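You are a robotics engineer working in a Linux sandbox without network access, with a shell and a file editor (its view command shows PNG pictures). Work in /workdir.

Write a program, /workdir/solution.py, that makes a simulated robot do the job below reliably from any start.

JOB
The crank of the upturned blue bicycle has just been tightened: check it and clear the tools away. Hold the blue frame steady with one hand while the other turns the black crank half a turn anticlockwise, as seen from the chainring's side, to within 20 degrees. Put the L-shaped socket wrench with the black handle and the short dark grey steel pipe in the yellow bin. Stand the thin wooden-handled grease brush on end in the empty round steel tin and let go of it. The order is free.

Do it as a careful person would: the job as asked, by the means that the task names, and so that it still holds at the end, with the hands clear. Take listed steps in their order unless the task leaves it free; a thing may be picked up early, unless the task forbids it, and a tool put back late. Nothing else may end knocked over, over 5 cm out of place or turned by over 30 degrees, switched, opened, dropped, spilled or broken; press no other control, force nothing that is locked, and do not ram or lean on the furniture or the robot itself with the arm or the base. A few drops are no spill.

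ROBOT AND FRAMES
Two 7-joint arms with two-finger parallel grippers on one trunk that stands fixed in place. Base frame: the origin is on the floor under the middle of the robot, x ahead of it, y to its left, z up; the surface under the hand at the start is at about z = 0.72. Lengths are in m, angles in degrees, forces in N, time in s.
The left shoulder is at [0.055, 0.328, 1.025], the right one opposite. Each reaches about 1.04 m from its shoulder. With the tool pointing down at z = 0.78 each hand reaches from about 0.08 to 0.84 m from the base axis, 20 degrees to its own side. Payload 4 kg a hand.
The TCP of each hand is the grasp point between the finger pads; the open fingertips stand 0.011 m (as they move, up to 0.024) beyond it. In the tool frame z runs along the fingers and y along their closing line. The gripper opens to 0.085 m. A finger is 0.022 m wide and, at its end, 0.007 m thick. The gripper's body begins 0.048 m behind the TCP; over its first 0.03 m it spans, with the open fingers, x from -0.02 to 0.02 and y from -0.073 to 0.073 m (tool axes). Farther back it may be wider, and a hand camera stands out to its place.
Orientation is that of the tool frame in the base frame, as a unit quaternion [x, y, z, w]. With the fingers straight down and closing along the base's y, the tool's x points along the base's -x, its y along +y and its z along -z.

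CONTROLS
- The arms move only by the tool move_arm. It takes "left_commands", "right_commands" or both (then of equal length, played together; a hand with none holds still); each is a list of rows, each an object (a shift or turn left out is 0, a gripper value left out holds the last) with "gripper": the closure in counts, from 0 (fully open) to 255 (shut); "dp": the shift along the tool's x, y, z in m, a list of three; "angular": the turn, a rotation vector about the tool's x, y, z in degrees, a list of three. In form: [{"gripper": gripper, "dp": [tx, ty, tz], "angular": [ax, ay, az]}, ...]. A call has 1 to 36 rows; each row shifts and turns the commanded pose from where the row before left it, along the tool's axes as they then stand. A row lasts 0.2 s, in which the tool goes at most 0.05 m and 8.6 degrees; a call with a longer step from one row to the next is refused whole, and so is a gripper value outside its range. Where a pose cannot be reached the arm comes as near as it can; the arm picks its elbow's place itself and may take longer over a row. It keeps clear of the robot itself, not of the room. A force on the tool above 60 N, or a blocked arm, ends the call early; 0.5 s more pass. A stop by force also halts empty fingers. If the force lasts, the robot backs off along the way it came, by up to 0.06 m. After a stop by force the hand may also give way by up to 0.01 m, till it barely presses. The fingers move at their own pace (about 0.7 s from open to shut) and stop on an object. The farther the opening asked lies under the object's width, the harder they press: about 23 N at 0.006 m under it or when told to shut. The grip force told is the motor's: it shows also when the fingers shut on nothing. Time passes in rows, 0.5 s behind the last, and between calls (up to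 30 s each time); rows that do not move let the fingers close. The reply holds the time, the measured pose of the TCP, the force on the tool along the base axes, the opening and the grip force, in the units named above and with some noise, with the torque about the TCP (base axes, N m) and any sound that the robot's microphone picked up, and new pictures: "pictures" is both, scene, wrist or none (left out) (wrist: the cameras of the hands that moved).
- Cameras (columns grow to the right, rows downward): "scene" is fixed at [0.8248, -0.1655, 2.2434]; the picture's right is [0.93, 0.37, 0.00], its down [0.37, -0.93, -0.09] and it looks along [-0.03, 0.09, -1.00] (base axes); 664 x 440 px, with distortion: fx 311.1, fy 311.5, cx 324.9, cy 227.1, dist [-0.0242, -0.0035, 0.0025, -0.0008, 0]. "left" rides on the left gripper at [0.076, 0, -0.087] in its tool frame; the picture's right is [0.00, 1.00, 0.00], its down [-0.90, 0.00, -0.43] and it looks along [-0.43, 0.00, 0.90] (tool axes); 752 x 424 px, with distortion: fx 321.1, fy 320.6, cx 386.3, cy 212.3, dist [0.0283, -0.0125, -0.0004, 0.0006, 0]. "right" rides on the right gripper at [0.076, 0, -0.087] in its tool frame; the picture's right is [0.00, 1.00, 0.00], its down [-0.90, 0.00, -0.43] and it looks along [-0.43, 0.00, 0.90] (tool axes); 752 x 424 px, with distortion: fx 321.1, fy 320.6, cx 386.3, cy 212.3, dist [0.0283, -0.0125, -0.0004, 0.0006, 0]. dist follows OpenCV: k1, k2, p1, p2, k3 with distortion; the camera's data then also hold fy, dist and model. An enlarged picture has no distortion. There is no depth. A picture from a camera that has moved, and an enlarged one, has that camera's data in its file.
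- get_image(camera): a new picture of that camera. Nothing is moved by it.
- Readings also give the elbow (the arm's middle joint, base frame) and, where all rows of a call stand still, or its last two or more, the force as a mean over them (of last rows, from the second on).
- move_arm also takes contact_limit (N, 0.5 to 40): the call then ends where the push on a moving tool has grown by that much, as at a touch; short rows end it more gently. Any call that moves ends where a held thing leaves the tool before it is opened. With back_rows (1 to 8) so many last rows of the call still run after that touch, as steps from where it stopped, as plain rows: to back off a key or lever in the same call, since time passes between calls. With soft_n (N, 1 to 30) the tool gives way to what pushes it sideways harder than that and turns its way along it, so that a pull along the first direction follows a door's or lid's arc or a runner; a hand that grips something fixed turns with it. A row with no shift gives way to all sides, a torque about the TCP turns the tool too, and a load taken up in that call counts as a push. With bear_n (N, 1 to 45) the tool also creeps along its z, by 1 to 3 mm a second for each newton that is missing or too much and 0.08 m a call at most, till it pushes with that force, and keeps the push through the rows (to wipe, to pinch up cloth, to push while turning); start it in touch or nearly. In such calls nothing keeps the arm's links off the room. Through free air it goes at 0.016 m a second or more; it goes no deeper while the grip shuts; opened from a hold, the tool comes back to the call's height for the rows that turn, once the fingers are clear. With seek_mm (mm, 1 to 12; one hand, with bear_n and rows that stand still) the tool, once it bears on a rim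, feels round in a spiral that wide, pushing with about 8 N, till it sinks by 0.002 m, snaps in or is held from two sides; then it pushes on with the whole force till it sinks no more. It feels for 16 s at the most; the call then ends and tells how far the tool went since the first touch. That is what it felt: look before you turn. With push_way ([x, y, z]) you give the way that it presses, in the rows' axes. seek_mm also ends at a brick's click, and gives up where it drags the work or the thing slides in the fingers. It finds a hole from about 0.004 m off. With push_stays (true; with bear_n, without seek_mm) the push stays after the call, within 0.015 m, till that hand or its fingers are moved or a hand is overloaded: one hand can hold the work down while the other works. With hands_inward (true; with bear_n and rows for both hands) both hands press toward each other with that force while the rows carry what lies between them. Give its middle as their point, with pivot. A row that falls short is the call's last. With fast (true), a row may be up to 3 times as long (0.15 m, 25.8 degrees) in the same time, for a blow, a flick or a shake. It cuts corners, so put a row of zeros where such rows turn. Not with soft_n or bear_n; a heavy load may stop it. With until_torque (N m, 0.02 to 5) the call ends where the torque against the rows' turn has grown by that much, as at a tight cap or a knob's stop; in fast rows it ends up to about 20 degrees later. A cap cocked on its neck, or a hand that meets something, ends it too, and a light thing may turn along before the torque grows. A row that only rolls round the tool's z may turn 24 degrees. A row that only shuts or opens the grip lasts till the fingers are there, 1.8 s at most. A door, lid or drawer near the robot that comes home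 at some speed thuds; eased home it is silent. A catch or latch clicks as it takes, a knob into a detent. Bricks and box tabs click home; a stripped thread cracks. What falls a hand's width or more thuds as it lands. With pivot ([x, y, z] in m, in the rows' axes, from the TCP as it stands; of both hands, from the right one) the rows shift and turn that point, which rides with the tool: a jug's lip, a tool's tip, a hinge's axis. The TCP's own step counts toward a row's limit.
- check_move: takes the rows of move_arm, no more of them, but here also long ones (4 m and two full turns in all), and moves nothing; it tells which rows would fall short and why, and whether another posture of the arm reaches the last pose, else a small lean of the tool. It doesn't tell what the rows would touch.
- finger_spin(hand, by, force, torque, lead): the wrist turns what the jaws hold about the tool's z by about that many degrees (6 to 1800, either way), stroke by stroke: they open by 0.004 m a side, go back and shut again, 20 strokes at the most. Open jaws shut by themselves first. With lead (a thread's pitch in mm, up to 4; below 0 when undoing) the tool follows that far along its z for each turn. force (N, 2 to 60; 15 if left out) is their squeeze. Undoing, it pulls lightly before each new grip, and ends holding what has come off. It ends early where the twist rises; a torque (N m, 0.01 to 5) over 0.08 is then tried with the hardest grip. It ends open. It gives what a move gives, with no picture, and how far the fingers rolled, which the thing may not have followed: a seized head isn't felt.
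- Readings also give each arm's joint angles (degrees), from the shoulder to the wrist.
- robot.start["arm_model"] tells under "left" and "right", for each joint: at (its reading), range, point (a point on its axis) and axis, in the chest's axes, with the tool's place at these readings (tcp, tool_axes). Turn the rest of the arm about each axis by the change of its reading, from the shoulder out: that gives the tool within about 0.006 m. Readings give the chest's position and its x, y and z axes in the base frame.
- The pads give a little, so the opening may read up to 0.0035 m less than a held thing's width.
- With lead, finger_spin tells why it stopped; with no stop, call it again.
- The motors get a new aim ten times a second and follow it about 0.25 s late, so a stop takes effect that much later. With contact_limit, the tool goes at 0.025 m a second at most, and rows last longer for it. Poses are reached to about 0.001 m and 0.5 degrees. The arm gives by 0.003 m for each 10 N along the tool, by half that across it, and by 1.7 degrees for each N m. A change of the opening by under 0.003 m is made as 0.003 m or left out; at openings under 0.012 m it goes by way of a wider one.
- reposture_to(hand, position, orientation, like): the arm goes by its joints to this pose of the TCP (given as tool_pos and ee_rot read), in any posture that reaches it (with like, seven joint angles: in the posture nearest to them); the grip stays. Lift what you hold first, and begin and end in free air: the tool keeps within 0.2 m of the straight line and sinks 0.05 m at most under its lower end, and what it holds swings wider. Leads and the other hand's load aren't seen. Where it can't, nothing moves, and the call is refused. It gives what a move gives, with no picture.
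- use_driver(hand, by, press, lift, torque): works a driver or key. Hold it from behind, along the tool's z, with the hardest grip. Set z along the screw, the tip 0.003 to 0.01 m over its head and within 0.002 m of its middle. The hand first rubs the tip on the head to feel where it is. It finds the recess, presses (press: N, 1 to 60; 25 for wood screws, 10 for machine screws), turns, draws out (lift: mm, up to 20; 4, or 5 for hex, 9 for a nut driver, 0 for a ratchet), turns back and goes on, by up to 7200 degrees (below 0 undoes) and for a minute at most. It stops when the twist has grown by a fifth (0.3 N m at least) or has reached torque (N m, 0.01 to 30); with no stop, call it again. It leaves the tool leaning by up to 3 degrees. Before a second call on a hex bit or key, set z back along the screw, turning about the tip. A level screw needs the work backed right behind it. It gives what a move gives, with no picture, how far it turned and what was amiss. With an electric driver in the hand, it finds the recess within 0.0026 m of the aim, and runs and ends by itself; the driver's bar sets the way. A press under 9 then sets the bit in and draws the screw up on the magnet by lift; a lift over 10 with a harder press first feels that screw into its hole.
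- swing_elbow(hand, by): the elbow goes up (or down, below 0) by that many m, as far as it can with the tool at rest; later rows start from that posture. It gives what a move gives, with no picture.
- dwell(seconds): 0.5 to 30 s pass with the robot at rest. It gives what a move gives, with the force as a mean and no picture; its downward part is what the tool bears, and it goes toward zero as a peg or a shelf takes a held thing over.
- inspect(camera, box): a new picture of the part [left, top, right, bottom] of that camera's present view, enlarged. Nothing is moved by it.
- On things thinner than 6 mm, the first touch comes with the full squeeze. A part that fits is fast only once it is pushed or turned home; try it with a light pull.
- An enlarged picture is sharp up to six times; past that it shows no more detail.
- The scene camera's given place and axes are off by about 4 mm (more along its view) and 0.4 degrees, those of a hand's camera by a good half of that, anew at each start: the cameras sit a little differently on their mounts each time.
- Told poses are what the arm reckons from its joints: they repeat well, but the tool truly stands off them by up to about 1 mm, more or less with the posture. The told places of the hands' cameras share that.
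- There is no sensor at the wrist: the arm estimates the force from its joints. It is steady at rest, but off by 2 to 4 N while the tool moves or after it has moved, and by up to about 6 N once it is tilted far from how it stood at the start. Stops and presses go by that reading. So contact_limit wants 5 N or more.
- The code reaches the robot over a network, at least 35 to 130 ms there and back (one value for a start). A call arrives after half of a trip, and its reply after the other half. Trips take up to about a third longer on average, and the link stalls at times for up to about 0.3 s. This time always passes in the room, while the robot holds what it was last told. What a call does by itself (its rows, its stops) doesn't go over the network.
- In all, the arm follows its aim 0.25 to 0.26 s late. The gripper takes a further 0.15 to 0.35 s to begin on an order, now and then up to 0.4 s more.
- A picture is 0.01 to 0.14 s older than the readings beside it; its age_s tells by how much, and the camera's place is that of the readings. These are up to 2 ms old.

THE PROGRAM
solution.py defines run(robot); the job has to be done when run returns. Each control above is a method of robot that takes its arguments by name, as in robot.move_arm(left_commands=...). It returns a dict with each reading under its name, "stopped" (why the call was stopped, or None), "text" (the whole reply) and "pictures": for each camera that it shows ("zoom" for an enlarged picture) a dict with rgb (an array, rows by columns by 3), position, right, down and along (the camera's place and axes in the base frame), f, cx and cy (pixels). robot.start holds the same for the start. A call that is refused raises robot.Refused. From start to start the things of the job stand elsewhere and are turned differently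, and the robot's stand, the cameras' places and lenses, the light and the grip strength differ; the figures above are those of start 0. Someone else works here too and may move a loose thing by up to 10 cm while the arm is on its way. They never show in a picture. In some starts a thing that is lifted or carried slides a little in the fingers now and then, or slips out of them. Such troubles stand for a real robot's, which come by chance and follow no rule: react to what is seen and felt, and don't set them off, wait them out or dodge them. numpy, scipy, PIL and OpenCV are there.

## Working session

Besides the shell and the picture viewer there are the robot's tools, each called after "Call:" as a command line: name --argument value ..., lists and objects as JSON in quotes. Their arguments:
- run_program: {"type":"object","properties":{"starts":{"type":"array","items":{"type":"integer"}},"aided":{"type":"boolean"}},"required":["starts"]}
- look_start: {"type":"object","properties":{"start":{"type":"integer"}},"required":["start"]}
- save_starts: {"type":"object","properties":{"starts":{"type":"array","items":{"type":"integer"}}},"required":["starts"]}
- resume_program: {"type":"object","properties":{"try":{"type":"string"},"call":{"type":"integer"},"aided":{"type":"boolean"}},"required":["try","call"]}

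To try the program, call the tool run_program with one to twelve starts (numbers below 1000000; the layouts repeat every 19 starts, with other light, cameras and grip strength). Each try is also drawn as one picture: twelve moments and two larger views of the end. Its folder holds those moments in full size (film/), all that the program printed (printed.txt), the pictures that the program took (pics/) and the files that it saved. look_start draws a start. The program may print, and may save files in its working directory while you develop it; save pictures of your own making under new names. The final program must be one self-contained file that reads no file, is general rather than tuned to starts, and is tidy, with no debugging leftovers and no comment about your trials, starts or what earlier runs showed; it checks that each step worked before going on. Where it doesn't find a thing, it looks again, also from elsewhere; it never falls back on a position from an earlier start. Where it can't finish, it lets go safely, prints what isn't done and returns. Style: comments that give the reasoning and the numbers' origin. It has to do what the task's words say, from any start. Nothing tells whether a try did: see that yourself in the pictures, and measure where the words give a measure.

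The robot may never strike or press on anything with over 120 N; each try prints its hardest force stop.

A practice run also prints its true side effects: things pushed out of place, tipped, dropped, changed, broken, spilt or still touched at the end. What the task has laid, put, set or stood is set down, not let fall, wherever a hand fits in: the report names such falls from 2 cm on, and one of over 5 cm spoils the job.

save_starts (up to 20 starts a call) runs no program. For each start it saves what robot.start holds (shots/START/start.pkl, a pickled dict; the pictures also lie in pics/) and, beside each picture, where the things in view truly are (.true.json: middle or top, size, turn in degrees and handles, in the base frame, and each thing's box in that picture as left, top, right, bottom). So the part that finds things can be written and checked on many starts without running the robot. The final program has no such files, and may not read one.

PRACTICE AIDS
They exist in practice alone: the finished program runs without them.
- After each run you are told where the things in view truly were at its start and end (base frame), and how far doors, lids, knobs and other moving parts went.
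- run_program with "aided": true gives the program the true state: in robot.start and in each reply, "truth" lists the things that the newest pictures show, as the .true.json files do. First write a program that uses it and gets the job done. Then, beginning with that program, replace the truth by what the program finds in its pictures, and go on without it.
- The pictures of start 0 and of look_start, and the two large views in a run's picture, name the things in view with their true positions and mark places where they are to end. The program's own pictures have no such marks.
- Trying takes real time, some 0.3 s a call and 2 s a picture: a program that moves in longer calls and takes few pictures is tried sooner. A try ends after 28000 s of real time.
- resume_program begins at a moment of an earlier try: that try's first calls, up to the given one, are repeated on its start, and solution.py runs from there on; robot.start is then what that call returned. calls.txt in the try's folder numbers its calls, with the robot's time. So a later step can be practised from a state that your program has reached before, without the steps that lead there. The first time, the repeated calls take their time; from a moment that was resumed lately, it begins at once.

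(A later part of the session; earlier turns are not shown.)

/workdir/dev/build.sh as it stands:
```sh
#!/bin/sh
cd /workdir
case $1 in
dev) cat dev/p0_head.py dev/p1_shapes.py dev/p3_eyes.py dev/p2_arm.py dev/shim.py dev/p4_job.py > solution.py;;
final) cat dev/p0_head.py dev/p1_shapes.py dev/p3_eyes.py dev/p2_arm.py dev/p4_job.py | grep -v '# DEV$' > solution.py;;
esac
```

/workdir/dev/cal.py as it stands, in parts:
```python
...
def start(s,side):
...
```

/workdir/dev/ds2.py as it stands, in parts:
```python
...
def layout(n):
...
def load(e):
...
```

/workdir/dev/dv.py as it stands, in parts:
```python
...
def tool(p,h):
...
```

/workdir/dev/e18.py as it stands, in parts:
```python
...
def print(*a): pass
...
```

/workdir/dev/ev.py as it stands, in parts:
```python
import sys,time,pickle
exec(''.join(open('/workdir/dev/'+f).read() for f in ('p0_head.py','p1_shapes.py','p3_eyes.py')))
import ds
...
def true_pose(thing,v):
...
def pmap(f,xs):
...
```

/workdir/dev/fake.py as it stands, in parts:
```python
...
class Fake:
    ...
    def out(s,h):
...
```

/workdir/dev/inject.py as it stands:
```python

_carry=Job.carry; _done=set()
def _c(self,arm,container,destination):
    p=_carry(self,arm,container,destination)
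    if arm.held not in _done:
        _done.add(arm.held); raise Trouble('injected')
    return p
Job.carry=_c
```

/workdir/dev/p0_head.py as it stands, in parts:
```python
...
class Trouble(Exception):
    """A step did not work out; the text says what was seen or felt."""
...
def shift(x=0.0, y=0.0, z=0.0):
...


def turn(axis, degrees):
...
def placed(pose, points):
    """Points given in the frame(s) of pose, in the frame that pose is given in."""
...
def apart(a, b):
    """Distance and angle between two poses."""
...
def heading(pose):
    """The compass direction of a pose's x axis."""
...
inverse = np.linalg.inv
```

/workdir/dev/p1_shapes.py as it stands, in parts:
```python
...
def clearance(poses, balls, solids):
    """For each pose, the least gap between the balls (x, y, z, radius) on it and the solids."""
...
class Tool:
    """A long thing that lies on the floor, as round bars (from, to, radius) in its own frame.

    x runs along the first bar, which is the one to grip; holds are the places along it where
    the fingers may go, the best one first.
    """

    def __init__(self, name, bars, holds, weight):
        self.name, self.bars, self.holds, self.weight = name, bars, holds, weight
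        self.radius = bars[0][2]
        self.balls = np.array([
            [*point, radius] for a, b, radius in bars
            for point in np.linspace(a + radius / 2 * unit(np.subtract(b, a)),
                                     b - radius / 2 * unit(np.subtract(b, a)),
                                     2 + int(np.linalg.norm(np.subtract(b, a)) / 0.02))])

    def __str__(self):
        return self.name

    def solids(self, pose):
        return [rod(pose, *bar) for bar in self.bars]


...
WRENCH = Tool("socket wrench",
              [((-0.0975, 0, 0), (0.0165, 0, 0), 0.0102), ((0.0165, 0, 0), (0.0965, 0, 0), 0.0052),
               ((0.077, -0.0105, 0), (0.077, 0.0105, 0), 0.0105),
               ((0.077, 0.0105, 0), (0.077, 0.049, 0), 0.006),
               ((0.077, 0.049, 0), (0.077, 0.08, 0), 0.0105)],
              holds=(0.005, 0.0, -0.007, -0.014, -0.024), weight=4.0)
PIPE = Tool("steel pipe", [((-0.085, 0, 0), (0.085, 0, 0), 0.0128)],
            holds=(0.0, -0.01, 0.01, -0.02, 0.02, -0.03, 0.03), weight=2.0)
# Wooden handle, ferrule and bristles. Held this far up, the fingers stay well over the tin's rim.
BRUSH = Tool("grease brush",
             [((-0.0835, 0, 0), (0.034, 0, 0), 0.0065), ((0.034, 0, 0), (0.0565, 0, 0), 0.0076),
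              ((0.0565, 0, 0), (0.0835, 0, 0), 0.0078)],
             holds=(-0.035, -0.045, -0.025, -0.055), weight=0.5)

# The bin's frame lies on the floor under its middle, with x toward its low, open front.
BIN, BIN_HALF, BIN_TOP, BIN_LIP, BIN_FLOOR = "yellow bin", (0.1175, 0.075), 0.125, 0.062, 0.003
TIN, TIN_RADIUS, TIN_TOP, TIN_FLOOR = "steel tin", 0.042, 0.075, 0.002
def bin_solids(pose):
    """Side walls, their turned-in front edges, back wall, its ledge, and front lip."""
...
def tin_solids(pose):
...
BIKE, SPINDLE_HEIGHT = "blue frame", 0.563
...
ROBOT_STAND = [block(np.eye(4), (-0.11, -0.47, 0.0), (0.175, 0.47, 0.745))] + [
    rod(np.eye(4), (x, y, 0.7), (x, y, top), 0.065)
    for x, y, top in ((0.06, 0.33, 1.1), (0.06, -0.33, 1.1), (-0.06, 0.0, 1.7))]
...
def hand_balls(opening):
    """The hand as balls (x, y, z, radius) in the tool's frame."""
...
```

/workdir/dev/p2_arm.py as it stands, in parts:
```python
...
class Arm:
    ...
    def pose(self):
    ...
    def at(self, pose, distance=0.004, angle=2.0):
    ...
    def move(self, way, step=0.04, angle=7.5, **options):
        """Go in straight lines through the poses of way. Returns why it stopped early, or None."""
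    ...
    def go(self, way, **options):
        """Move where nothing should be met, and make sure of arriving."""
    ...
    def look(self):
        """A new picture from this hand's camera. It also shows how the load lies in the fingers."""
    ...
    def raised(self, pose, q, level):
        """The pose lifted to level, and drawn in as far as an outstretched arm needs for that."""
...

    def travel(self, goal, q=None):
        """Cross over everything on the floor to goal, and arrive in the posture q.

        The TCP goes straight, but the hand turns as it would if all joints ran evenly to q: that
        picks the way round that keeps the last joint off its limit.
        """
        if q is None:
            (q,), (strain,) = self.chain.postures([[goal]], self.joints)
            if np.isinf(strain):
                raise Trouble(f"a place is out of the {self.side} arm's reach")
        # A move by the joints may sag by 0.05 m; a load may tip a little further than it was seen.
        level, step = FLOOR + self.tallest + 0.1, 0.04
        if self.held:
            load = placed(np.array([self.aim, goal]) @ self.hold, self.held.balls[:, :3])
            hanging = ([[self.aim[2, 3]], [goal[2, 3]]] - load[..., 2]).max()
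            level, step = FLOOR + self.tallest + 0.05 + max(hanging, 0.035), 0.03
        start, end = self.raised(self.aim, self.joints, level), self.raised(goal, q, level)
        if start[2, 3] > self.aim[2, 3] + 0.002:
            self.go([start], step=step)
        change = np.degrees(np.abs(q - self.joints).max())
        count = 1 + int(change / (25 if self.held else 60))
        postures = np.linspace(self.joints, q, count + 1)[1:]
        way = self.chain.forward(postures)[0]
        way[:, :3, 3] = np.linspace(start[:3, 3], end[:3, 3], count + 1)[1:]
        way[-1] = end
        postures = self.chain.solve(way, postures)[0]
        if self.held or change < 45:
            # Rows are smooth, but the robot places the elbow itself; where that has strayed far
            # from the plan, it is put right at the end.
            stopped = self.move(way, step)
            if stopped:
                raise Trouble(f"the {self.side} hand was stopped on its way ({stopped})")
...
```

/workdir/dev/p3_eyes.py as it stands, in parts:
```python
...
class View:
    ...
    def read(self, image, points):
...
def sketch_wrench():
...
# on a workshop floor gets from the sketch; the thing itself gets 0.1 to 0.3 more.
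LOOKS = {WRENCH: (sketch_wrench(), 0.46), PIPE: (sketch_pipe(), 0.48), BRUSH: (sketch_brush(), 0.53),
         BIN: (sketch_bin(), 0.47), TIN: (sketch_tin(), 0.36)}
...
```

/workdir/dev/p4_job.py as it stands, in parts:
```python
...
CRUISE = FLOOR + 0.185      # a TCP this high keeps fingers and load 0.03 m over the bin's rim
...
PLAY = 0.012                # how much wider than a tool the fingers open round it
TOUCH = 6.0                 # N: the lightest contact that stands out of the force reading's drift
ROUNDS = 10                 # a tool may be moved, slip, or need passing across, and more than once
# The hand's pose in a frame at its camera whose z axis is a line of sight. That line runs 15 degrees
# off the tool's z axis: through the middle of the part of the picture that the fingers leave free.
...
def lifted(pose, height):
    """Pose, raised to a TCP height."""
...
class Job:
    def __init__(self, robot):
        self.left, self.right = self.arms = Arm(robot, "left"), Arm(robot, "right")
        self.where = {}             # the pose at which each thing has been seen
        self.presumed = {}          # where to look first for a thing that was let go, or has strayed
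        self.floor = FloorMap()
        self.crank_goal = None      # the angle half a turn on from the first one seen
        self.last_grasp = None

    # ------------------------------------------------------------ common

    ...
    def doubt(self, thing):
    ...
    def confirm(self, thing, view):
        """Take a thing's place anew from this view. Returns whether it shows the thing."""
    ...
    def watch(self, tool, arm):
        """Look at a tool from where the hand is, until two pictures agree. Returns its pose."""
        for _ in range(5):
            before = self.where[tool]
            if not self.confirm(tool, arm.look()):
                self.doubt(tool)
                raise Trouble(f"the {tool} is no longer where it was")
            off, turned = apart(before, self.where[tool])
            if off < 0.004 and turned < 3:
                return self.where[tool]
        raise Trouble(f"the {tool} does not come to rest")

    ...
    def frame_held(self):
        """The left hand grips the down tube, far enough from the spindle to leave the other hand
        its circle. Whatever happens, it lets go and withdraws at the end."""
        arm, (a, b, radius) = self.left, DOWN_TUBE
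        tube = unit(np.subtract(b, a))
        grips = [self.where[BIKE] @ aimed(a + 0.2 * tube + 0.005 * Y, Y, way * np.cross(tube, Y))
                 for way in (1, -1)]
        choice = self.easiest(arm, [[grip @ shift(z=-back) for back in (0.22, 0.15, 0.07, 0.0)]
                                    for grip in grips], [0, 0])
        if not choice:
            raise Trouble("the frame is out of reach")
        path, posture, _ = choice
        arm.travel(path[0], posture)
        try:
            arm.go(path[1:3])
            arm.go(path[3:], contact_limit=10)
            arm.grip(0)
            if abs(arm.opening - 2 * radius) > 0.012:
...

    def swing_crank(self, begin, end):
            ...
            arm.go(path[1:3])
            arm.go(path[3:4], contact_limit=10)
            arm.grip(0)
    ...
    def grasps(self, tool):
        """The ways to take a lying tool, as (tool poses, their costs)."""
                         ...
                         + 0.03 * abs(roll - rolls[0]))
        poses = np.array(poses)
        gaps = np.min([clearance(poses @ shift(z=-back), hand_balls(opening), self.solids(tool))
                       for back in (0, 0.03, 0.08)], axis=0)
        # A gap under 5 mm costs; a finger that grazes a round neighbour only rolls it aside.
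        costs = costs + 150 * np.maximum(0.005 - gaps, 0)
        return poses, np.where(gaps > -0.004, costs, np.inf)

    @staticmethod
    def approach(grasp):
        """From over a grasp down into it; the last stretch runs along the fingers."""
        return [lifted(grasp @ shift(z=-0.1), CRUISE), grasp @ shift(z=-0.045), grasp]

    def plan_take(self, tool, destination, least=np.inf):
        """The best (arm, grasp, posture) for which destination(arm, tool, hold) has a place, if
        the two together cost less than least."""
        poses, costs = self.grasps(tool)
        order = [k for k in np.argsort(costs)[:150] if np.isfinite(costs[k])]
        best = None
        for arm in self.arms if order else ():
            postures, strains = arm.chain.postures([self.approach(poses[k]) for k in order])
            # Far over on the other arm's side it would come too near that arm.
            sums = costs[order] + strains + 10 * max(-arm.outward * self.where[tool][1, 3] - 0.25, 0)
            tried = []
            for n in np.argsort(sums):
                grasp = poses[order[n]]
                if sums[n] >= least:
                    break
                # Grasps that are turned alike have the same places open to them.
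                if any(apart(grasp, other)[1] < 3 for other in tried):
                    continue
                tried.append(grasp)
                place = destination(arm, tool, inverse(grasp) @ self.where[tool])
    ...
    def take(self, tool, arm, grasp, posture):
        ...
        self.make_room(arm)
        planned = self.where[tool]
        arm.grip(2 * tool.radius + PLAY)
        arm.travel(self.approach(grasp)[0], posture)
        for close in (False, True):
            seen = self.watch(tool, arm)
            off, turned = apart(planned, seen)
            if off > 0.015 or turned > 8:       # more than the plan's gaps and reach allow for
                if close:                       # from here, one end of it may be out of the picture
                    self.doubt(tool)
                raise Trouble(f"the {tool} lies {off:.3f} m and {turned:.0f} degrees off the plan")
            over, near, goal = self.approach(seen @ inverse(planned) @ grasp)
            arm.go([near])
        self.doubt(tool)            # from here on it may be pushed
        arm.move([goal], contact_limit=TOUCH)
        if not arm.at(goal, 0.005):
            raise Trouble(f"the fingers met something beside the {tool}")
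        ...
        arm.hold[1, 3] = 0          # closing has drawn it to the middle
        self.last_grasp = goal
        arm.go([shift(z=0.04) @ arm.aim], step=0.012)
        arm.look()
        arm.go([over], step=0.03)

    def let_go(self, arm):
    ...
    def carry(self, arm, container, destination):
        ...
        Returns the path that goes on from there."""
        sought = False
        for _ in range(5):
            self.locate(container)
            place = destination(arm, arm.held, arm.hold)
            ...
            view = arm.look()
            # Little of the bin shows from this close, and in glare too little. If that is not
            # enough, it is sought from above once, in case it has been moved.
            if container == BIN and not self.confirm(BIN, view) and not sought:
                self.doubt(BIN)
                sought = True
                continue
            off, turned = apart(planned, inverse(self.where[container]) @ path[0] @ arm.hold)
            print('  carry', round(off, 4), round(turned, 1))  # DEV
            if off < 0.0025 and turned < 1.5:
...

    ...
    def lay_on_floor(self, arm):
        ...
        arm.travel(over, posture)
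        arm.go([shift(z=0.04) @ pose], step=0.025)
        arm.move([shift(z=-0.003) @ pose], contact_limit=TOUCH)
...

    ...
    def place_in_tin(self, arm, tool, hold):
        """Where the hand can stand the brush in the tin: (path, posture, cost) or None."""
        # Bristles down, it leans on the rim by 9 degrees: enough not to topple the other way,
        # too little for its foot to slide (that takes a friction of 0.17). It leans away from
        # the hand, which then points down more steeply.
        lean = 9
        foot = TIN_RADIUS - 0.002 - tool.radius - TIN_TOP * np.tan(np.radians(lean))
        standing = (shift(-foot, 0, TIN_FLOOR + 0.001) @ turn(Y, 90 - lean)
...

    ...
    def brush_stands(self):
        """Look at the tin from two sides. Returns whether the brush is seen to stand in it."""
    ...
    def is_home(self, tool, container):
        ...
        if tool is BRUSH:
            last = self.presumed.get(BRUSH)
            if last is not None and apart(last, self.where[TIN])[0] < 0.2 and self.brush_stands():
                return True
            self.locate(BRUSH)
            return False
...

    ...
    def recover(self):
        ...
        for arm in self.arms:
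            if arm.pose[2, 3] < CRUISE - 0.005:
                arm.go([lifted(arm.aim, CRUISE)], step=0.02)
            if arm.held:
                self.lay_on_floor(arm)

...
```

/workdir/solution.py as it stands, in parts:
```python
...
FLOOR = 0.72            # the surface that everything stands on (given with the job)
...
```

```bash
cd /workdir/dev && python3 - <<'E'
def sub(path, pairs):
    s=open(path).read()
    for a,b in pairs:
        assert s.count(a)==1,(path,a,s.count(a))
        s=s.replace(a,b)
    open(path,'w').write(s)
sub('p3_eyes.py',[('(sketch_wrench(), 0.46)','(sketch_wrench(), 0.48)')])
sub('p1_shapes.py',[
('''# Wooden handle, ferrule and bristles. Held this far up, the fingers stay well over the tin's rim.
''','''# Wooden handle, ferrule and bristles. Held by its upper end, it leaves the fingers well over the
# tin's rim; the last three holds only serve to fetch it out of a corner.
'''),
('holds=(-0.035, -0.045, -0.025, -0.055), weight=0.5)','holds=(-0.035, -0.045, -0.025, -0.055, -0.07, 0.0, 0.025, 0.05), weight=0.5)'),
('''    the fingers may go, the best one first.
''','''    the fingers may go, the best one first, and weight tells how much it matters to keep to that.
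'''),
])
sub('p4_job.py',[
('''        self.last_grasp = None
''','''        self.last_grasp = None
        self.misses = []            # grasps that did not get hold of their tool
'''),
# grasps
('''        poses = np.array(poses)
        gaps = np.min([clearance(poses @ shift(z=-back), hand_balls(opening), self.solids(tool))
                       for back in (0, 0.03, 0.08)], axis=0)
        # A gap under 5 mm costs; a finger that grazes a round neighbour only rolls it aside.
        costs = costs + 150 * np.maximum(0.005 - gaps, 0)
        return poses, np.where(gaps > -0.004, costs, np.inf)

    @staticmethod
    def approach(grasp):
        """From over a grasp down into it; the last stretch runs along the fingers."""
        return [lifted(grasp @ shift(z=-0.1), CRUISE), grasp @ shift(z=-0.045), grasp]

    def plan_take(self, tool, destination, least=np.inf):
        """The best (arm, grasp, posture) for which destination(arm, tool, hold) has a place, if
        the two together cost less than least."""
        poses, costs = self.grasps(tool)
        order = [k for k in np.argsort(costs)[:150] if np.isfinite(costs[k])]
        best = None
''','''        poses = np.array(poses)
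        # A finger that grazes another round tool only rolls it aside, but from all else the hand
        # keeps as far as a place may be misjudged: 4 mm at least, and 12 mm where it can.
        loose = [solid for other in TOOLS if other is not tool and other in self.where
                 for solid in other.solids(self.where[other])]
        grazes, gaps = clearance(poses, hand_balls(opening), loose), self.room(tool, poses)
        costs = costs + 150 * (np.maximum(0.005 - grazes, 0) + np.maximum(0.012 - gaps, 0))
        # Things that it does not know may be in the way, too. So a grasp like one that has missed
        # costs more, and after two misses it is out.
        missed = sum(np.maximum(1 - np.array([apart(pose, miss) for pose in poses]) @ (1 / 0.03, 1 / 40), 0)
                     for miss in self.misses)
        return poses, np.where((grazes > -0.004) & (gaps > 0.004) & (missed < 1.5), costs + missed, np.inf)

    @staticmethod
    def approach(grasp):
        """From over a grasp down into it; the last stretch runs along the fingers."""
        return [lifted(grasp @ shift(z=-0.1), CRUISE), grasp @ shift(z=-0.045), grasp]

    def room(self, tool, grasps):
        """For each grasp, how near the hand comes to anything but the tools on its way down."""
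        over, near, goal = np.swapaxes([self.approach(grasp) for grasp in grasps], 0, 1)
        way = [*np.linspace(over, near, 8), *np.linspace(near, goal, 6)]
        hand, solids = hand_balls(2 * tool.radius + PLAY), self.solids(*TOOLS)
        return np.min([clearance(poses, hand, solids) for poses in way], axis=0)

    def plan_take(self, tool, destination):
        """The best (arm, grasp, posture) for which destination(arm, tool, hold) has a place, or None."""
        poses, costs = self.grasps(tool)
        order = [k for k in np.argsort(costs)[:150] if np.isfinite(costs[k])]
        best, least = None, np.inf
'''),
('''            off, turned = apart(planned, seen)
            if off > 0.015 or turned > 8:       # more than the plan's gaps and reach allow for
                if close:                       # from here, one end of it may be out of the picture
                    self.doubt(tool)
                raise Trouble(f"the {tool} lies {off:.3f} m and {turned:.0f} degrees off the plan")
            over, near, goal = self.approach(seen @ inverse(planned) @ grasp)
            arm.go([near])
        self.doubt(tool)            # from here on it may be pushed
        arm.move([goal], contact_limit=TOUCH)
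''','''            _, near, goal = self.approach(seen @ inverse(planned) @ grasp)
            off, turned = apart(planned, seen)
            if off > 0.015 or turned > 8 or self.room(tool, [goal])[0] < 0.002:
                if close:           # from here, one end of it may be out of the picture
                    self.doubt(tool)
                raise Trouble(f"the {tool} lies {off:.3f} m and {turned:.0f} degrees off the plan")
            if arm.move([near], contact_limit=2 * TOUCH):
                break
        self.doubt(tool)            # from here on it may be pushed
        self.misses.append(goal)    # until it has held
        if arm.at(near):
            arm.move([goal], contact_limit=TOUCH)
'''),
('''        self.last_grasp = goal
        arm.go([shift(z=0.04) @ arm.aim], step=0.012)
        arm.look()
        arm.go([over], step=0.03)
''','''        self.last_grasp = self.misses.pop()
        arm.go([shift(z=0.04) @ arm.aim], step=0.012)
        arm.look()
        arm.rise(CRUISE, step=0.03)
'''),
('''        sought = False
        for _ in range(5):
''','''        checked = container != BIN
        for _ in range(5):
'''),
('''            # Little of the bin shows from this close, and in glare too little. If that is not
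            # enough, it is sought from above once, in case it has been moved.
            if container == BIN and not self.confirm(BIN, view) and not sought:
                self.doubt(BIN)
                sought = True
                continue
''','''            # Little of the bin shows from this close, and in glare too little. If that is not
            # enough, it is sought from above, in case it has been moved.
            if not checked:
                checked = True
                if not self.confirm(BIN, view):
                    self.doubt(BIN)
                    continue
'''),
('''        # Bristles down, it leans on the rim by 9 degrees: enough not to topple the other way,
        # too little for its foot to slide (that takes a friction of 0.17). It leans away from
        # the hand, which then points down more steeply.
        lean = 9
''','''        # Bristles down, it leans on the rim by 12 degrees: twice what tips it over the edge of its
        # foot, so it will not fall the other way, yet a friction of 0.23 keeps that foot from
        # sliding. It leans away from the hand, which then points down more steeply.
        lean = 12
'''),
('''            self.doubt(tool)
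            raise Trouble(f"no hand can take''','''            self.doubt(tool)
            self.misses.clear()
            raise Trouble(f"no hand can take'''),
('''            if arm.pose[2, 3] < CRUISE - 0.005:
                arm.go([lifted(arm.aim, CRUISE)], step=0.02)
''','''            arm.rise(CRUISE, step=0.02)
'''),
])
sub('p1_shapes.py',[('''
# The bin's frame lies''','''TOOLS = WRENCH, PIPE, BRUSH

# The bin's frame lies''')])
sub('p2_arm.py',[
('''    def travel(self, goal, q=None):''','''    def rise(self, level, step):
        """Go up to level, if the hand is lower."""
        if self.aim[2, 3] < level - 0.002:
            self.go([self.raised(self.aim, self.joints, level)], step=step)

    def travel(self, goal, q=None):'''),
('''        start, end = self.raised(self.aim, self.joints, level), self.raised(goal, q, level)
        if start[2, 3] > self.aim[2, 3] + 0.002:
            self.go([start], step=step)
''','''        self.rise(level, step)
        end = self.raised(goal, q, level)
'''),
('np.linspace(start[:3, 3], end[:3, 3], count + 1)','np.linspace(self.aim[:3, 3], end[:3, 3], count + 1)'),
])
E
cat fake.py; cat > e20.py <<'E'
# feasibility of taking the brush wherever it may land round the bin / tin
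from ev import *
import ds2,builtins
src=''.join(open('/workdir/dev/'+f).read() for f in ('p2_arm.py','p4_job.py'))
exec('\n'.join(l for l in src.split('\n') if not l.endswith('# DEV')))
class R: pass
def job(n):
    r=R(); r.start=pickle.load(open(f'/workdir/shots/{n}/start.pkl','rb')); j=Job(r)
    v={'truth':ds2.layout(n)}
    for th in (BIN,TIN): j.where[th]=true_pose(th,v)
    j.where[BIKE]=shift(*v['truth']['crank']['pivot'])@turn(Z,-80); j.floor.edges[:]=0
    return j,true_pose(BRUSH,v)
def one(n):
    j,B=job(n); rng=np.random.default_rng(n); out=[]
    while len(out)<8:
        P=shift(*rng.normal(0,0.05,2))@B@turn(Z,rng.normal(0,30))
        if clearance(P[None],BRUSH.balls,j.solids())[0]<0 or (np.abs(placed(inverse(j.where[BIN])@P,[(0,0,0)])[0,:2])<BIN_HALF).all(): continue
        j.where[BRUSH]=P; t=time.process_time()
        k='tin' if j.plan_take(BRUSH,j.place_in_tin) else 'floor' if j.plan_take(BRUSH,j.place_on_floor) else 'none'
        out.append((n,k,round(time.process_time()-t,1),P[:2,3].round(2).tolist(),round(heading(P)),[round(float(clearance(P[None],BRUSH.balls,s)[0]),3) for s in (bin_solids(j.where[BIN]),tin_solids(j.where[TIN]),ROBOT_STAND)])); del j.where[BRUSH]
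    return out
if __name__=='__main__':
    Rr=sum(pmap(one,range(19)),[])
    import collections; print(collections.Counter(r[1] for r in Rr),np.mean([r[2] for r in Rr]))
    for r in Rr:
        if r[1]!='tin': print(r)
E
time python3 e20.py
```

```text
"""kinematic stand-in for the robot, to catch plain bugs and time the planner"""
import pickle,json,sys,time,numpy as np,runpy
from scipy.spatial.transform import Rotation
g=runpy.run_path('/workdir/solution.py')
globals().update({k:v for k,v in g.items() if not k.startswith('__')})
class Fake:
    class Refused(Exception): pass
    def __init__(s,n):
        s.start=pickle.load(open(f'/workdir/shots/{n}/start.pkl','rb')); s.S={k:v for k,v in s.start.items() if k!='pictures'}
        s.T={}
        for c in('left','right','scene'):
            for x in json.load(open(f'/workdir/shots/{n}/pics/000_{c}.true.json'))['things']: s.T[x['name']]=x
        s.K={h:Chain(s.start,h) for h in('left','right')}; s.q={h:s.K[h].zero[None].copy() for h in s.K}; s.cmd={h:s.K[h].tool.copy() for h in s.K}; s.held={}
    def out(s,h):
        T=s.K[h].forward(s.q[h])[0][0]; s.S=dict(s.S); s.S[h+'_tool_pos']=T[:3,3].round(4).tolist(); s.S[h+'_ee_rot']=Rotation.from_matrix(T[:3,:3]).as_quat().tolist(); s.S[h+'_joint angles']=np.degrees(s.q[h][0]).tolist(); s.S['time_s']=time.process_time()
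        if h in s.held:
            n,H=s.held[h]; P=T@H; s.T[n]['centre']=P[:3,3].round(3).tolist(); s.T[n]['yaw']=round(heading(P))
        return s.S
    def move_arm(s,**kw):
        h='left' if 'left_commands' in kw else 'right'
        for r in kw[h+'_commands']:
            assert np.linalg.norm(r.get('dp',0))<=0.05 and np.linalg.norm(r.get('angular',0))<=8.6
            s.cmd[h]=s.cmd[h]@shift(*r.get('dp',(0,0,0)))@turn(np.array(r.get('angular',(0,0,0)),float),1); s.q[h],ok=s.K[h].solve(s.cmd[h],s.q[h],5)
            if 'gripper' in r:
                o=(255-r['gripper'])*0.000335; s.held.pop(h,None)
                if o==0:
                    p=s.cmd[h][:3,3]; o=0.05 if h=='left' else 0.018
                    if p[2]<0.9:
                        n=min((WRENCH,PIPE,BRUSH),key=lambda t:np.linalg.norm(p-s.T[t.name]['centre'])); o=2*n.radius
                        s.held[h]=n.name,inverse(s.cmd[h])@shift(*s.T[n.name]['centre'])@turn(Z,s.T[n.name]['yaw'])
                s.S[h+'_opening']=round(o,4)
        if not ok[0]: print('   !! short'); s.cmd[h]=s.K[h].forward(s.q[h])[0][0]
        return s.out(h)
    def reposture_to(s,hand,position,orientation,like):
        T=shift(*position); T[:3,:3]=Rotation.from_quat(orientation).as_matrix(); s.cmd[hand]=T; s.q[hand],_=s.K[hand].solve(T,np.radians([like])); return s.out(hand)
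    def get_image(s,camera): return {"truth":[dict(t) for t in s.T.values()]}
for n in sys.argv[1:]:
    print('=== start',n); t=time.process_time()
    try: run(Fake(int(n)))
    except Exception as e:
        import traceback; traceback.print_exc(file=sys.stdout)
    print('=== cpu',round(time.process_time()-t,1))
Counter({'tin': 141, 'floor': 11}) 1.0710526315789475
(6, 'floor', 2.3, [0.32, -0.31], 53, [0.204, 0.19, 0.089])
(6, 'floor', 1.8, [0.31, -0.37], 12, [0.317, 0.247, 0.054])
(6, 'floor', 2.1, [0.28, -0.31], 17, [0.25, 0.221, 0.026])
(6, 'floor', 2.1, [0.25, -0.38], 52, [0.274, 0.29, 0.015])
(8, 'floor', 3.2, [0.45, -0.2], -85, [0.405, 0.044, 0.263])
(8, 'floor', 2.5, [0.42, -0.17], -103, [0.369, 0.009, 0.225])
(9, 'floor', 2.6, [0.49, -0.27], 83, [0.422, 0.031, 0.295])
(10, 'floor', 2.1, [0.28, -0.26], 20, [0.495, 0.158, 0.023])
(11, 'floor', 1.3, [0.44, 0.07], 46, [0.014, 0.174, 0.204])
(13, 'floor', 2.8, [0.35, -0.27], 61, [0.115, 0.186, 0.128])
(17, 'floor', 2.4, [0.42, -0.11], 167, [0.295, 0.01, 0.164])
real	1m40.394s
user	2m46.585s
sys	0m0.553s
```

```bash
cd /workdir/dev && python3 - <<'E'
def sub(path, pairs):
    s=open(path).read()
    for a,b in pairs:
        assert s.count(a)==1,(path,a,s.count(a))
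        s=s.replace(a,b)
    open(path,'w').write(s)
sub('p4_job.py',[
('''            if arm.move([near], contact_limit=2 * TOUCH):
                break
        self.doubt(tool)            # from here on it may be pushed
        self.misses.append(goal)    # until it has held
        if arm.at(near):
            arm.move([goal], contact_limit=TOUCH)
''','''            arm.go([near], contact_limit=BUMP)
        self.doubt(tool)            # from here on it may be pushed
        arm.move([goal], contact_limit=TOUCH)
'''),
('''        planned = self.where[tool]
''','''        planned = self.where[tool]
        self.misses.append(grasp)   # until it has held
'''),
('''        self.last_grasp = self.misses.pop()
''','''        self.last_grasp = goal
        self.misses.clear()
'''),
('''TOUCH = 6.0                 # N: the lightest contact that stands out of the force reading's drift
''','''TOUCH = 6.0                 # N: the lightest contact that stands out of the force reading's drift
BUMP = 10.0                 # N: for longer moves, over which the reading drifts further
'''),
('arm.go(path[3:], contact_limit=10)','arm.go(path[3:], contact_limit=BUMP)'),
('arm.go(path[3:4], contact_limit=10)','arm.go(path[3:4], contact_limit=BUMP)'),
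('arm.go([shift(z=0.04) @ pose], step=0.025)','arm.go([shift(z=0.04) @ pose], contact_limit=BUMP)'),
('''            last = self.presumed.get(BRUSH)
            if last is not None and apart(last, self.where[TIN])[0] < 0.2 and self.brush_stands():
                return True
''','''            # It can be in the tin only if it left the hand over or near the rim.
            last, tin = self.presumed.get(BRUSH), self.where[TIN]
            if last is not None and last[2, 3] > FLOOR + 0.05 and apart(last, tin)[0] < 0.25:
                if self.brush_stands():
                    return True
'''),
])
E
sh build.sh dev && cat inject.py >> ../solution.py && (cd /tmp; python3 -c "
import sys; sys.path.insert(0,'/workdir'); import solution")
```

```text
(no output)
```

Call:
run_program --starts '[67,76,81,88]'

```text
start 67: the program ran to its end; ended at 641 s after 286 calls; force stops 0; side effects: none; picture: runs/021_start67/film.png
truly, at the start (base frame, m): bicycle frame middle [0.969, 0.06, 1.018], turned -90.0 degrees; crank middle [0.914, 0.011, 1.289], turned to -0.5 degrees (shut 0.0, open 360.0); socket wrench middle [0.753, -0.172, 0.73], turned -168.0 degrees; spares bin middle [0.338, 0.383, 0.782], turned 115.0 degrees; steel pipe middle [0.797, -0.234, 0.732], turned -157.0 degrees; grease brush middle [0.335, -0.219, 0.727], turned 1.0 degrees; open tin middle [0.435, -0.422, 0.757], turned 25.0 degrees
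truly, at the end (base frame, m): bicycle frame middle [0.969, 0.06, 1.018], turned -90.0 degrees; crank middle [0.91, 0.032, 1.277], turned to 182.7 degrees (shut 0.0, open 360.0); socket wrench middle [0.342, 0.368, 0.734], turned 24.0 degrees; spares bin middle [0.338, 0.383, 0.782], turned 115.0 degrees; steel pipe middle [0.363, 0.35, 0.746], turned -158.0 degrees; grease brush middle [0.425, -0.458, 0.807], turned 63.0 degrees; open tin middle [0.434, -0.425, 0.757], turned 28.0 degrees; black bicycle middle [0.516, 0.826, 1.161], turned -90.0 degrees
truly, parts that move: crank turns from 0 (shut) to 360 (open) degrees: -0.5 at the start, -1 to 182.7 on the way, 182.7 at the end; lower fork legs slides from 0 (shut) to 35 (open) mm: 0.5 at the start, 0.4 to 0.5 on the way, 0.4 at the end; rear derailleur turns from -14 (shut) to 14 (open) degrees: -0.4 at the start, -0.9 to -0.4 on the way, -0.9 at the end; chain turns from -100 (shut) to 100 (open) degrees: 13.7 at the start, 13.7 to 13.7 on the way, 13.7 at the end; chain turns from -100 (shut) to 100 (open) degrees: -7.9 at the start, -7.9 to -7.9 on the way, -7.9 at the end; chain turns from -100 (shut) to 100 (open) degrees: 4.4 at the start, 4.4 to 4.5 on the way, 4.5 at the end; chain turns from -100 (shut) to 100 (open) degrees: 3.9 at the start, 3.6 to 3.9 on the way, 3.6 at the end; chain turns from -100 (shut) to 100 (open) degrees: -3.3 at the start, -3.8 to -3.3 on the way, -3.8 at the end
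Looking again: injected.
Looking again: injected.
Looking again: injected.
Looking again: the grease brush left the fingers.
Each step is seen to be done.

start 76: the program ran to its end; ended at 598 s after 261 calls; force stops 0; side effects: none; picture: runs/021_start76/film.png
truly, at the start (base frame, m): bicycle frame middle [0.969, 0.11, 1.018], turned -90.0 degrees; crank middle [0.914, 0.061, 1.289], turned to -0.5 degrees (shut 0.0, open 360.0); socket wrench middle [0.753, -0.122, 0.73], turned -168.0 degrees; spares bin middle [0.363, 0.399, 0.782], turned -156.0 degrees; steel pipe middle [0.797, -0.184, 0.732], turned -157.0 degrees; grease brush middle [0.515, -0.037, 0.727], turned 100.0 degrees; open tin middle [0.406, -0.388, 0.757], turned 108.0 degrees
truly, at the end (base frame, m): bicycle frame middle [0.969, 0.11, 1.018], turned -90.0 degrees; crank middle [0.91, 0.083, 1.278], turned to 179.0 degrees (shut 0.0, open 360.0); socket wrench middle [0.376, 0.407, 0.734], turned 115.0 degrees; spares bin middle [0.363, 0.399, 0.782], turned -156.0 degrees; steel pipe middle [0.37, 0.405, 0.745], turned -70.0 degrees; grease brush middle [0.384, -0.424, 0.807], turned 49.0 degrees; open tin middle [0.401, -0.395, 0.757], turned 111.0 degrees; pedal middle [0.363, -0.741, 0.73], turned -10.0 degrees
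truly, parts that move: crank turns from 0 (shut) to 360 (open) degrees: -0.5 at the start, -1.4 to 179 on the way, 179 at the end; chain turns from -100 (shut) to 100 (open) degrees: 8.6 at the start, -3.5 to 8.6 on the way, -3.5 at the end; chain turns from -100 (shut) to 100 (open) degrees: 4.4 at the start, 4.4 to 4.6 on the way, 4.6 at the end; chain turns from -100 (shut) to 100 (open) degrees: 8.6 at the start, 8.6 to 8.8 on the way, 8.8 at the end; rear derailleur turns from -14 (shut) to 14 (open) degrees: -0.4 at the start, -1 to -0.4 on the way, -1 at the end; chain turns from -100 (shut) to 100 (open) degrees: -7.9 at the start, -7.9 to -7.9 on the way, -7.9 at the end; chain turns from -100 (shut) to 100 (open) degrees: 13.7 at the start, 13.7 to 13.7 on the way, 13.7 at the end; chain turns from -100 (shut) to 100 (open) degrees: 3.9 at the start, 3.6 to 3.9 on the way, 3.6 at the end
Looking again: injected.
Looking again: injected.
Looking again: injected.
Each step is seen to be done.

start 81: the program ran to its end; ended at 581 s after 254 calls; force stops 0; side effects: none; picture: runs/021_start81/film.png
truly, at the start (base frame, m): bicycle frame middle [0.969, 0.11, 1.018], turned -90.0 degrees; crank middle [0.914, 0.061, 1.289], turned to -0.5 degrees (shut 0.0, open 360.0); socket wrench middle [0.753, -0.122, 0.73], turned -168.0 degrees; spares bin middle [0.35, 0.373, 0.782], turned 115.0 degrees; steel pipe middle [0.797, -0.184, 0.732], turned -157.0 degrees; grease brush middle [0.338, -0.078, 0.727], turned 23.0 degrees; open tin middle [0.431, -0.343, 0.757], turned -88.0 degrees
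truly, at the end (base frame, m): bicycle frame middle [0.969, 0.11, 1.018], turned -90.0 degrees; crank middle [0.91, 0.083, 1.278], turned to 178.2 degrees (shut 0.0, open 360.0); socket wrench middle [0.35, 0.358, 0.734], turned 25.0 degrees; spares bin middle [0.35, 0.373, 0.782], turned 115.0 degrees; steel pipe middle [0.364, 0.371, 0.736], turned 19.0 degrees; grease brush middle [0.411, -0.371, 0.806], turned 49.0 degrees; open tin middle [0.431, -0.343, 0.757], turned -88.0 degrees; black bicycle middle [0.516, 0.876, 1.161], turned -90.0 degrees; pedal middle [0.363, -0.741, 0.73], turned -10.0 degrees
truly, parts that move: crank turns from 0 (shut) to 360 (open) degrees: -0.5 at the start, -1.4 to 178.2 on the way, 178.2 at the end; chain turns from -100 (shut) to 100 (open) degrees: 4.4 at the start, 3.6 to 4.6 on the way, 3.6 at the end; rear derailleur turns from -14 (shut) to 14 (open) degrees: -0.4 at the start, -1 to -0.4 on the way, -1 at the end; chain turns from -100 (shut) to 100 (open) degrees: 4.4 at the start, 4.4 to 4.6 on the way, 4.6 at the end; chain turns from -100 (shut) to 100 (open) degrees: -7.9 at the start, -7.9 to -7.4 on the way, -7.4 at the end; chain turns from -100 (shut) to 100 (open) degrees: 13.7 at the start, 13.7 to 13.7 on the way, 13.7 at the end; chain turns from -100 (shut) to 100 (open) degrees: 3.9 at the start, 3.6 to 3.9 on the way, 3.6 at the end; chain turns from -100 (shut) to 100 (open) degrees: 8.6 at the start, 8.6 to 8.8 on the way, 8.8 at the end
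Looking again: injected.
Looking again: injected.
Looking again: injected.
Each step is seen to be done.

start 88: the program ran to its end; ended at 703 s after 320 calls; force stops 0; side effects: none; picture: runs/021_start88/film.png
truly, at the start (base frame, m): bicycle frame middle [1.019, 0.06, 1.018], turned -90.0 degrees; crank middle [0.964, 0.011, 1.289], turned to -0.5 degrees (shut 0.0, open 360.0); socket wrench middle [0.803, -0.172, 0.73], turned -168.0 degrees; spares bin middle [0.445, 0.162, 0.782], turned -66.0 degrees; steel pipe middle [0.847, -0.234, 0.732], turned -157.0 degrees; grease brush middle [0.388, -0.062, 0.727], turned -63.0 degrees; open tin middle [0.587, -0.082, 0.757], turned -7.0 degrees
truly, at the end (base frame, m): bicycle frame middle [1.02, 0.06, 1.018], turned -90.0 degrees; crank middle [0.96, 0.033, 1.278], turned to 180.1 degrees (shut 0.0, open 360.0); socket wrench middle [0.394, 0.163, 0.734], turned 25.0 degrees; spares bin middle [0.393, 0.175, 0.782], turned -65.0 degrees; steel pipe middle [0.407, 0.139, 0.747], turned -156.0 degrees; grease brush middle [0.598, -0.047, 0.806], turned -111.0 degrees; open tin middle [0.588, -0.08, 0.757], turned -6.0 degrees; black bicycle middle [0.566, 0.826, 1.161], turned -90.0 degrees
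truly, parts that move: crank turns from 0 (shut) to 360 (open) degrees: -0.5 at the start, -1.4 to 180.1 on the way, 180.1 at the end; chain turns from -100 (shut) to 100 (open) degrees: 4.4 at the start, 4.4 to 4.6 on the way, 4.6 at the end; chain turns from -100 (shut) to 100 (open) degrees: -3.3 at the start, -3.7 to -3.3 on the way, -3.7 at the end; chain turns from -100 (shut) to 100 (open) degrees: 8.6 at the start, 8.6 to 8.7 on the way, 8.7 at the end; chain turns from -100 (shut) to 100 (open) degrees: -5.7 at the start, -5.8 to -5.7 on the way, -5.8 at the end; chain turns from -100 (shut) to 100 (open) degrees: 0.8 at the start, 0.8 to 1.4 on the way, 1.4 at the end; chain turns from -100 (shut) to 100 (open) degrees: -4.7 at the start, -4.7 to -4.4 on the way, -4.4 at the end; chain turns from -100 (shut) to 100 (open) degrees: 0.4 at the start, 0 to 0.4 on the way, 0 at the end
Looking again: injected.
Looking again: injected.
Looking again: the grease brush left the fingers.
Looking again: injected.
Each step is seen to be done.
```

```bash
cd /workdir && f(){ cut -c1-220 | sed 's/stopped in row/SIR/; s/the commanded pose.*//; s/ q [-0-9 ]* F/ F/'; }; grep "plan \|carry\|Looking\|find yellow\|SIR\|stopped\|refused" runs/021_start88/log.txt | f; echo; grep "find steel tin\|hold grease\|stopped\|carry 0" runs/021_start76/log.txt | tail -22 | f
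```

```text
   #refused reposture_to it found no way there; nothing moved
   #refused reposture_to it found no way there; nothing moved
   #refused reposture_to it found no way there; nothing moved
   #refused reposture_to it found no way there; nothing moved
  find yellow bin | [0.449, 0.1654] -156 0.62 1.00
  plan socket wrench place_in_bin right 2.6 [[0.951, -0.0, 0.309], [-0.005, 0.003, 0.018]]
  view 14 carry<_c cpu 21
  find yellow bin | [0.5441, 0.2079] -156 0.53 0.42 | [0.4464, 0.1638] -156 0.48 0.39
  carry 0.0041 0.3
  view 15 carry<_c cpu 22
  carry 0.0 0.0
Looking again: injected.
   #83 t=224 move r n=2 cl [0.534, 0.0023, 0.7516] F [-0.8, -1.5, -1.5] o 0.0205 44.6 SIR 2 (right hand): the force on the tool changed by as much as was asked; 
  plan socket wrench place_in_bin left 1.8 [[0.985, -0.0, 0.174], [-0.005, 0.0, 0.017]]
  view 20 carry<_c cpu 31
  find yellow bin | [0.3422, 0.1527] 25 0.62 0.44 | [0.4456, 0.1699] -161 0.10 0.35
  find yellow bin | [0.3961, 0.1786] -155 0.57 0.50 | [0.4504, 0.1593] -157 -0.14 0.48
  find yellow bin | [0.3974, 0.1795] -156 0.73 0.55 | [0.4449, 0.1675] -155 0.08 0.76
  find yellow bin | [0.3962, 0.178] -155 0.56 0.58 | [0.4427, 0.172] -161 0.00 0.58
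  find yellow bin | [0.3958, 0.1787] -155 0.68 0.49 | [0.4451, 0.1601] -153 0.06 0.56
  find yellow bin | [0.3964, 0.1773] -155 0.57 0.74 | [0.4391, 0.1677] -147 0.12 0.93
  find yellow bin | [0.5175, 0.0925] 111 0.99 0.01 | [0.4464, 0.1638] -156 0.00 0.00
  find yellow bin | [0.45, 0.2725] -56 0.80 0.03 | [0.4464, 0.1638] -150 0.16 0.00
  find yellow bin | [0.3981, 0.1781] -156 0.54 0.72 | [0.4435, 0.1715] -157 0.14 0.71
  find yellow bin | [0.3936, 0.1731] 24 0.60 0.36 | [0.4442, 0.162] -158 -0.01 0.40
  find yellow bin | [0.36, -0.05] 100 0.97 0.01 | [0.4464, 0.1638] -156 0.00 0.00
  find yellow bin | [0.393, 0.1789] -155 0.61 0.93 | [0.4454, 0.1528] -156 0.26 0.55
  view 32 carry<_c cpu 42
  carry 0.001 0.0
  plan steel pipe place_in_bin right 1.18 [[0.951, 0.0, 0.309], [0.0, -0.0, 0.015]]
  view 37 carry<_c cpu 46
  find yellow bin | [0.3213, 0.278] 24 0.50 0.33 | [0.3921, 0.1761] -155 0.48 0.31
  carry 0.0021 0.2
Looking again: injected.
   #167 t=402 move r n=2 cl [0.5329, 0.0248, 0.7521] F [-1.7, -0.4, -0.8] o 0.0248 44.6 SIR 2 (right hand): the force on the tool changed by as much as was asked; 
  plan steel pipe place_in_bin right 0.71 [[0.985, -0.0, 0.174], [0.0, -0.0, 0.013]]
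  view 42 carry<_c cpu 53
  find yellow bin | [0.3099, 0.2713] 24 0.45 0.34 | [0.3919, 0.1766] -155 0.44 0.26
  find yellow bin | [0.4038, 0.1829] -156 0.62 0.68 | [0.3955, 0.1789] -156 0.67 0.61
  view 44 carry<_c cpu 54
  carry 0.0 0.0
   #201 t=470 move r n=5 cl [0.3994, 0.1482, 0.7724] F [0.4, -1.4, -4.0] o 0.0248 44.8 SIR 5 (right hand): the force on the tool changed by as much as was asked; 
  plan grease brush place_in_tin None inf None
  plan grease brush place_on_floor right 2.45 [[0.978, 0.0, 0.208], [0.034, 0.0, 0.028]]
   #229 t=533 move r n=3 cl [0.4412, -0.043, 0.794] F [1.6, 1.8, 1.6] o 0.0 32.3 SIR 3 (right hand): the held thing left the tool; 
Looking again: the grease brush left the fingers.
  plan grease brush place_in_tin right 0.09 [[0.866, 0.0, 0.5], [0.03, -0.0, 0.042]]
  view 57 carry<_c cpu 70
  carry 0.0 0.0
Looking again: injected.
   #272 t=619 move r n=2 cl [0.4609, -0.0583, 0.748] F [1.5, -1.2, 1.4] o 0.0122 45.0 SIR 2 (right hand): the force on the tool changed by as much as was asked; 
  plan grease brush place_in_tin right 0.09 [[0.866, -0.0, 0.5], [0.03, 0.0, 0.042]]
  view 63 carry<_c cpu 74
  carry 0.0 0.0

  find steel tin | [0.405, -0.386] -4 0.59 1.00
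  carry 0.0017 0.6
   #94 t=255 move r n=2 cl [0.3855, 0.0739, 0.7502] F [-1.4, 0.2, -2.7] o 0.0204 30.3 SIR 2 (right hand): the force on the tool changed by as much as was asked; 
  carry 0.0019 0.5
  carry 0.0017 0.2
   #152 t=385 move r n=2 cl [0.4081, 0.1229, 0.7464] F [-0.7, 0.9, -3.4] o 0.0247 30.7 SIR 2 (right hand): the force on the tool changed by as much as was asked; 
  carry 0.0012 0.1
   #181 t=448 move r n=4 cl [0.391, 0.4066, 0.759] F [-0.7, -0.3, -1.2] o 0.0247 30.6 SIR 4 (right hand): the force on the tool changed by as much as was asked; 
  hold grease brush 0.003 0.62 0.41
  hold grease brush 0.0 0.47 0.47
  find steel tin | [0.4058, -0.3875] 4 0.52 0.71 | [0.4055, -0.3876] -8 0.50 0.73
  hold grease brush 0.0 0.51 0.51
  carry 0.0 0.0
   #218 t=519 move r n=2 cl [0.4098, -0.0436, 0.7485] F [-0.1, -0.1, -0.1] o 0.0125 30.8 SIR 2 (right hand): the force on the tool changed by as much as was asked; 
  hold grease brush 0.003 0.57 0.4
  hold grease brush 0.0 0.32 0.32
  find steel tin | [0.406, -0.3875] 0 0.50 0.73 | [0.4055, -0.3878] -12 0.51 0.72
  hold grease brush -0.003 0.39 0.24
  carry 0.0 0.0
   #249 t=583 move r n=5 cl [0.3941, -0.4107, 0.8654] F [-0.9, 0.0, 1.6] o 0.012 30.7 SIR 5 (right hand): the force on the tool changed by as much as was asked; 
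  find steel tin | [0.4003, -0.393] -4 0.50 1.00 | [0.4003, -0.3931] -12 0.51 1.00
  find steel tin | [0.4018, -0.3943] 0 0.48 1.00 | [0.4018, -0.3942] -12 0.48 1.00
```

```bash
cd /workdir; ls; ls dev; wc -l dev/p*.py; cat dev/build.sh
```

```text
dev
pics
runs
shots
solution.py
start0
tab.py
v
build.sh
cal.py
cal2.py
cal3.py
ds.py
ds2.py
dv.py
e1.py
e10.py
e11.py
e12.py
e12r.py
e13.py
e14.py
e15.py
e16.py
e17.py
e18.py
e19.py
e2.py
e20.py
e3.py
e4.py
e5.py
e6.py
e7.py
e8.py
e8r.py
e9.py
ev.py
fake.py
inject.py
kin.py
mont.py
offs.pkl
p0_head.py
p0_head_v3.py
p1_shapes.py
p1_shapes_v3.py
p2_arm.py
p2_arm_v1.py
p2_arm_v3.py
p3_eyes.py
p3_eyes_v1.py
p3_eyes_v3.py
p4_job.py
p4_job_v1.py
p4_job_v2.py
p4_job_v3.py
rep.py
shim.py
sol_keep.py
t_arm.py
truth_eyes.py
xlib.py
    87 dev/p0_head.py
    77 dev/p0_head_v3.py
   159 dev/p1_shapes.py
   157 dev/p1_shapes_v3.py
   247 dev/p2_arm.py
   231 dev/p2_arm_v1.py
   243 dev/p2_arm_v3.py
   500 dev/p3_eyes.py
   374 dev/p3_eyes_v1.py
   484 dev/p3_eyes_v3.py
   622 dev/p4_job.py
   363 dev/p4_job_v1.py
   516 dev/p4_job_v2.py
   600 dev/p4_job_v3.py
  4660 total
#!/bin/sh
cd /workdir
case $1 in
dev) cat dev/p0_head.py dev/p1_shapes.py dev/p3_eyes.py dev/p2_arm.py dev/shim.py dev/p4_job.py > solution.py;;
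final) cat dev/p0_head.py dev/p1_shapes.py dev/p3_eyes.py dev/p2_arm.py dev/p4_job.py | grep -v '# DEV$' > solution.py;;
esac
```

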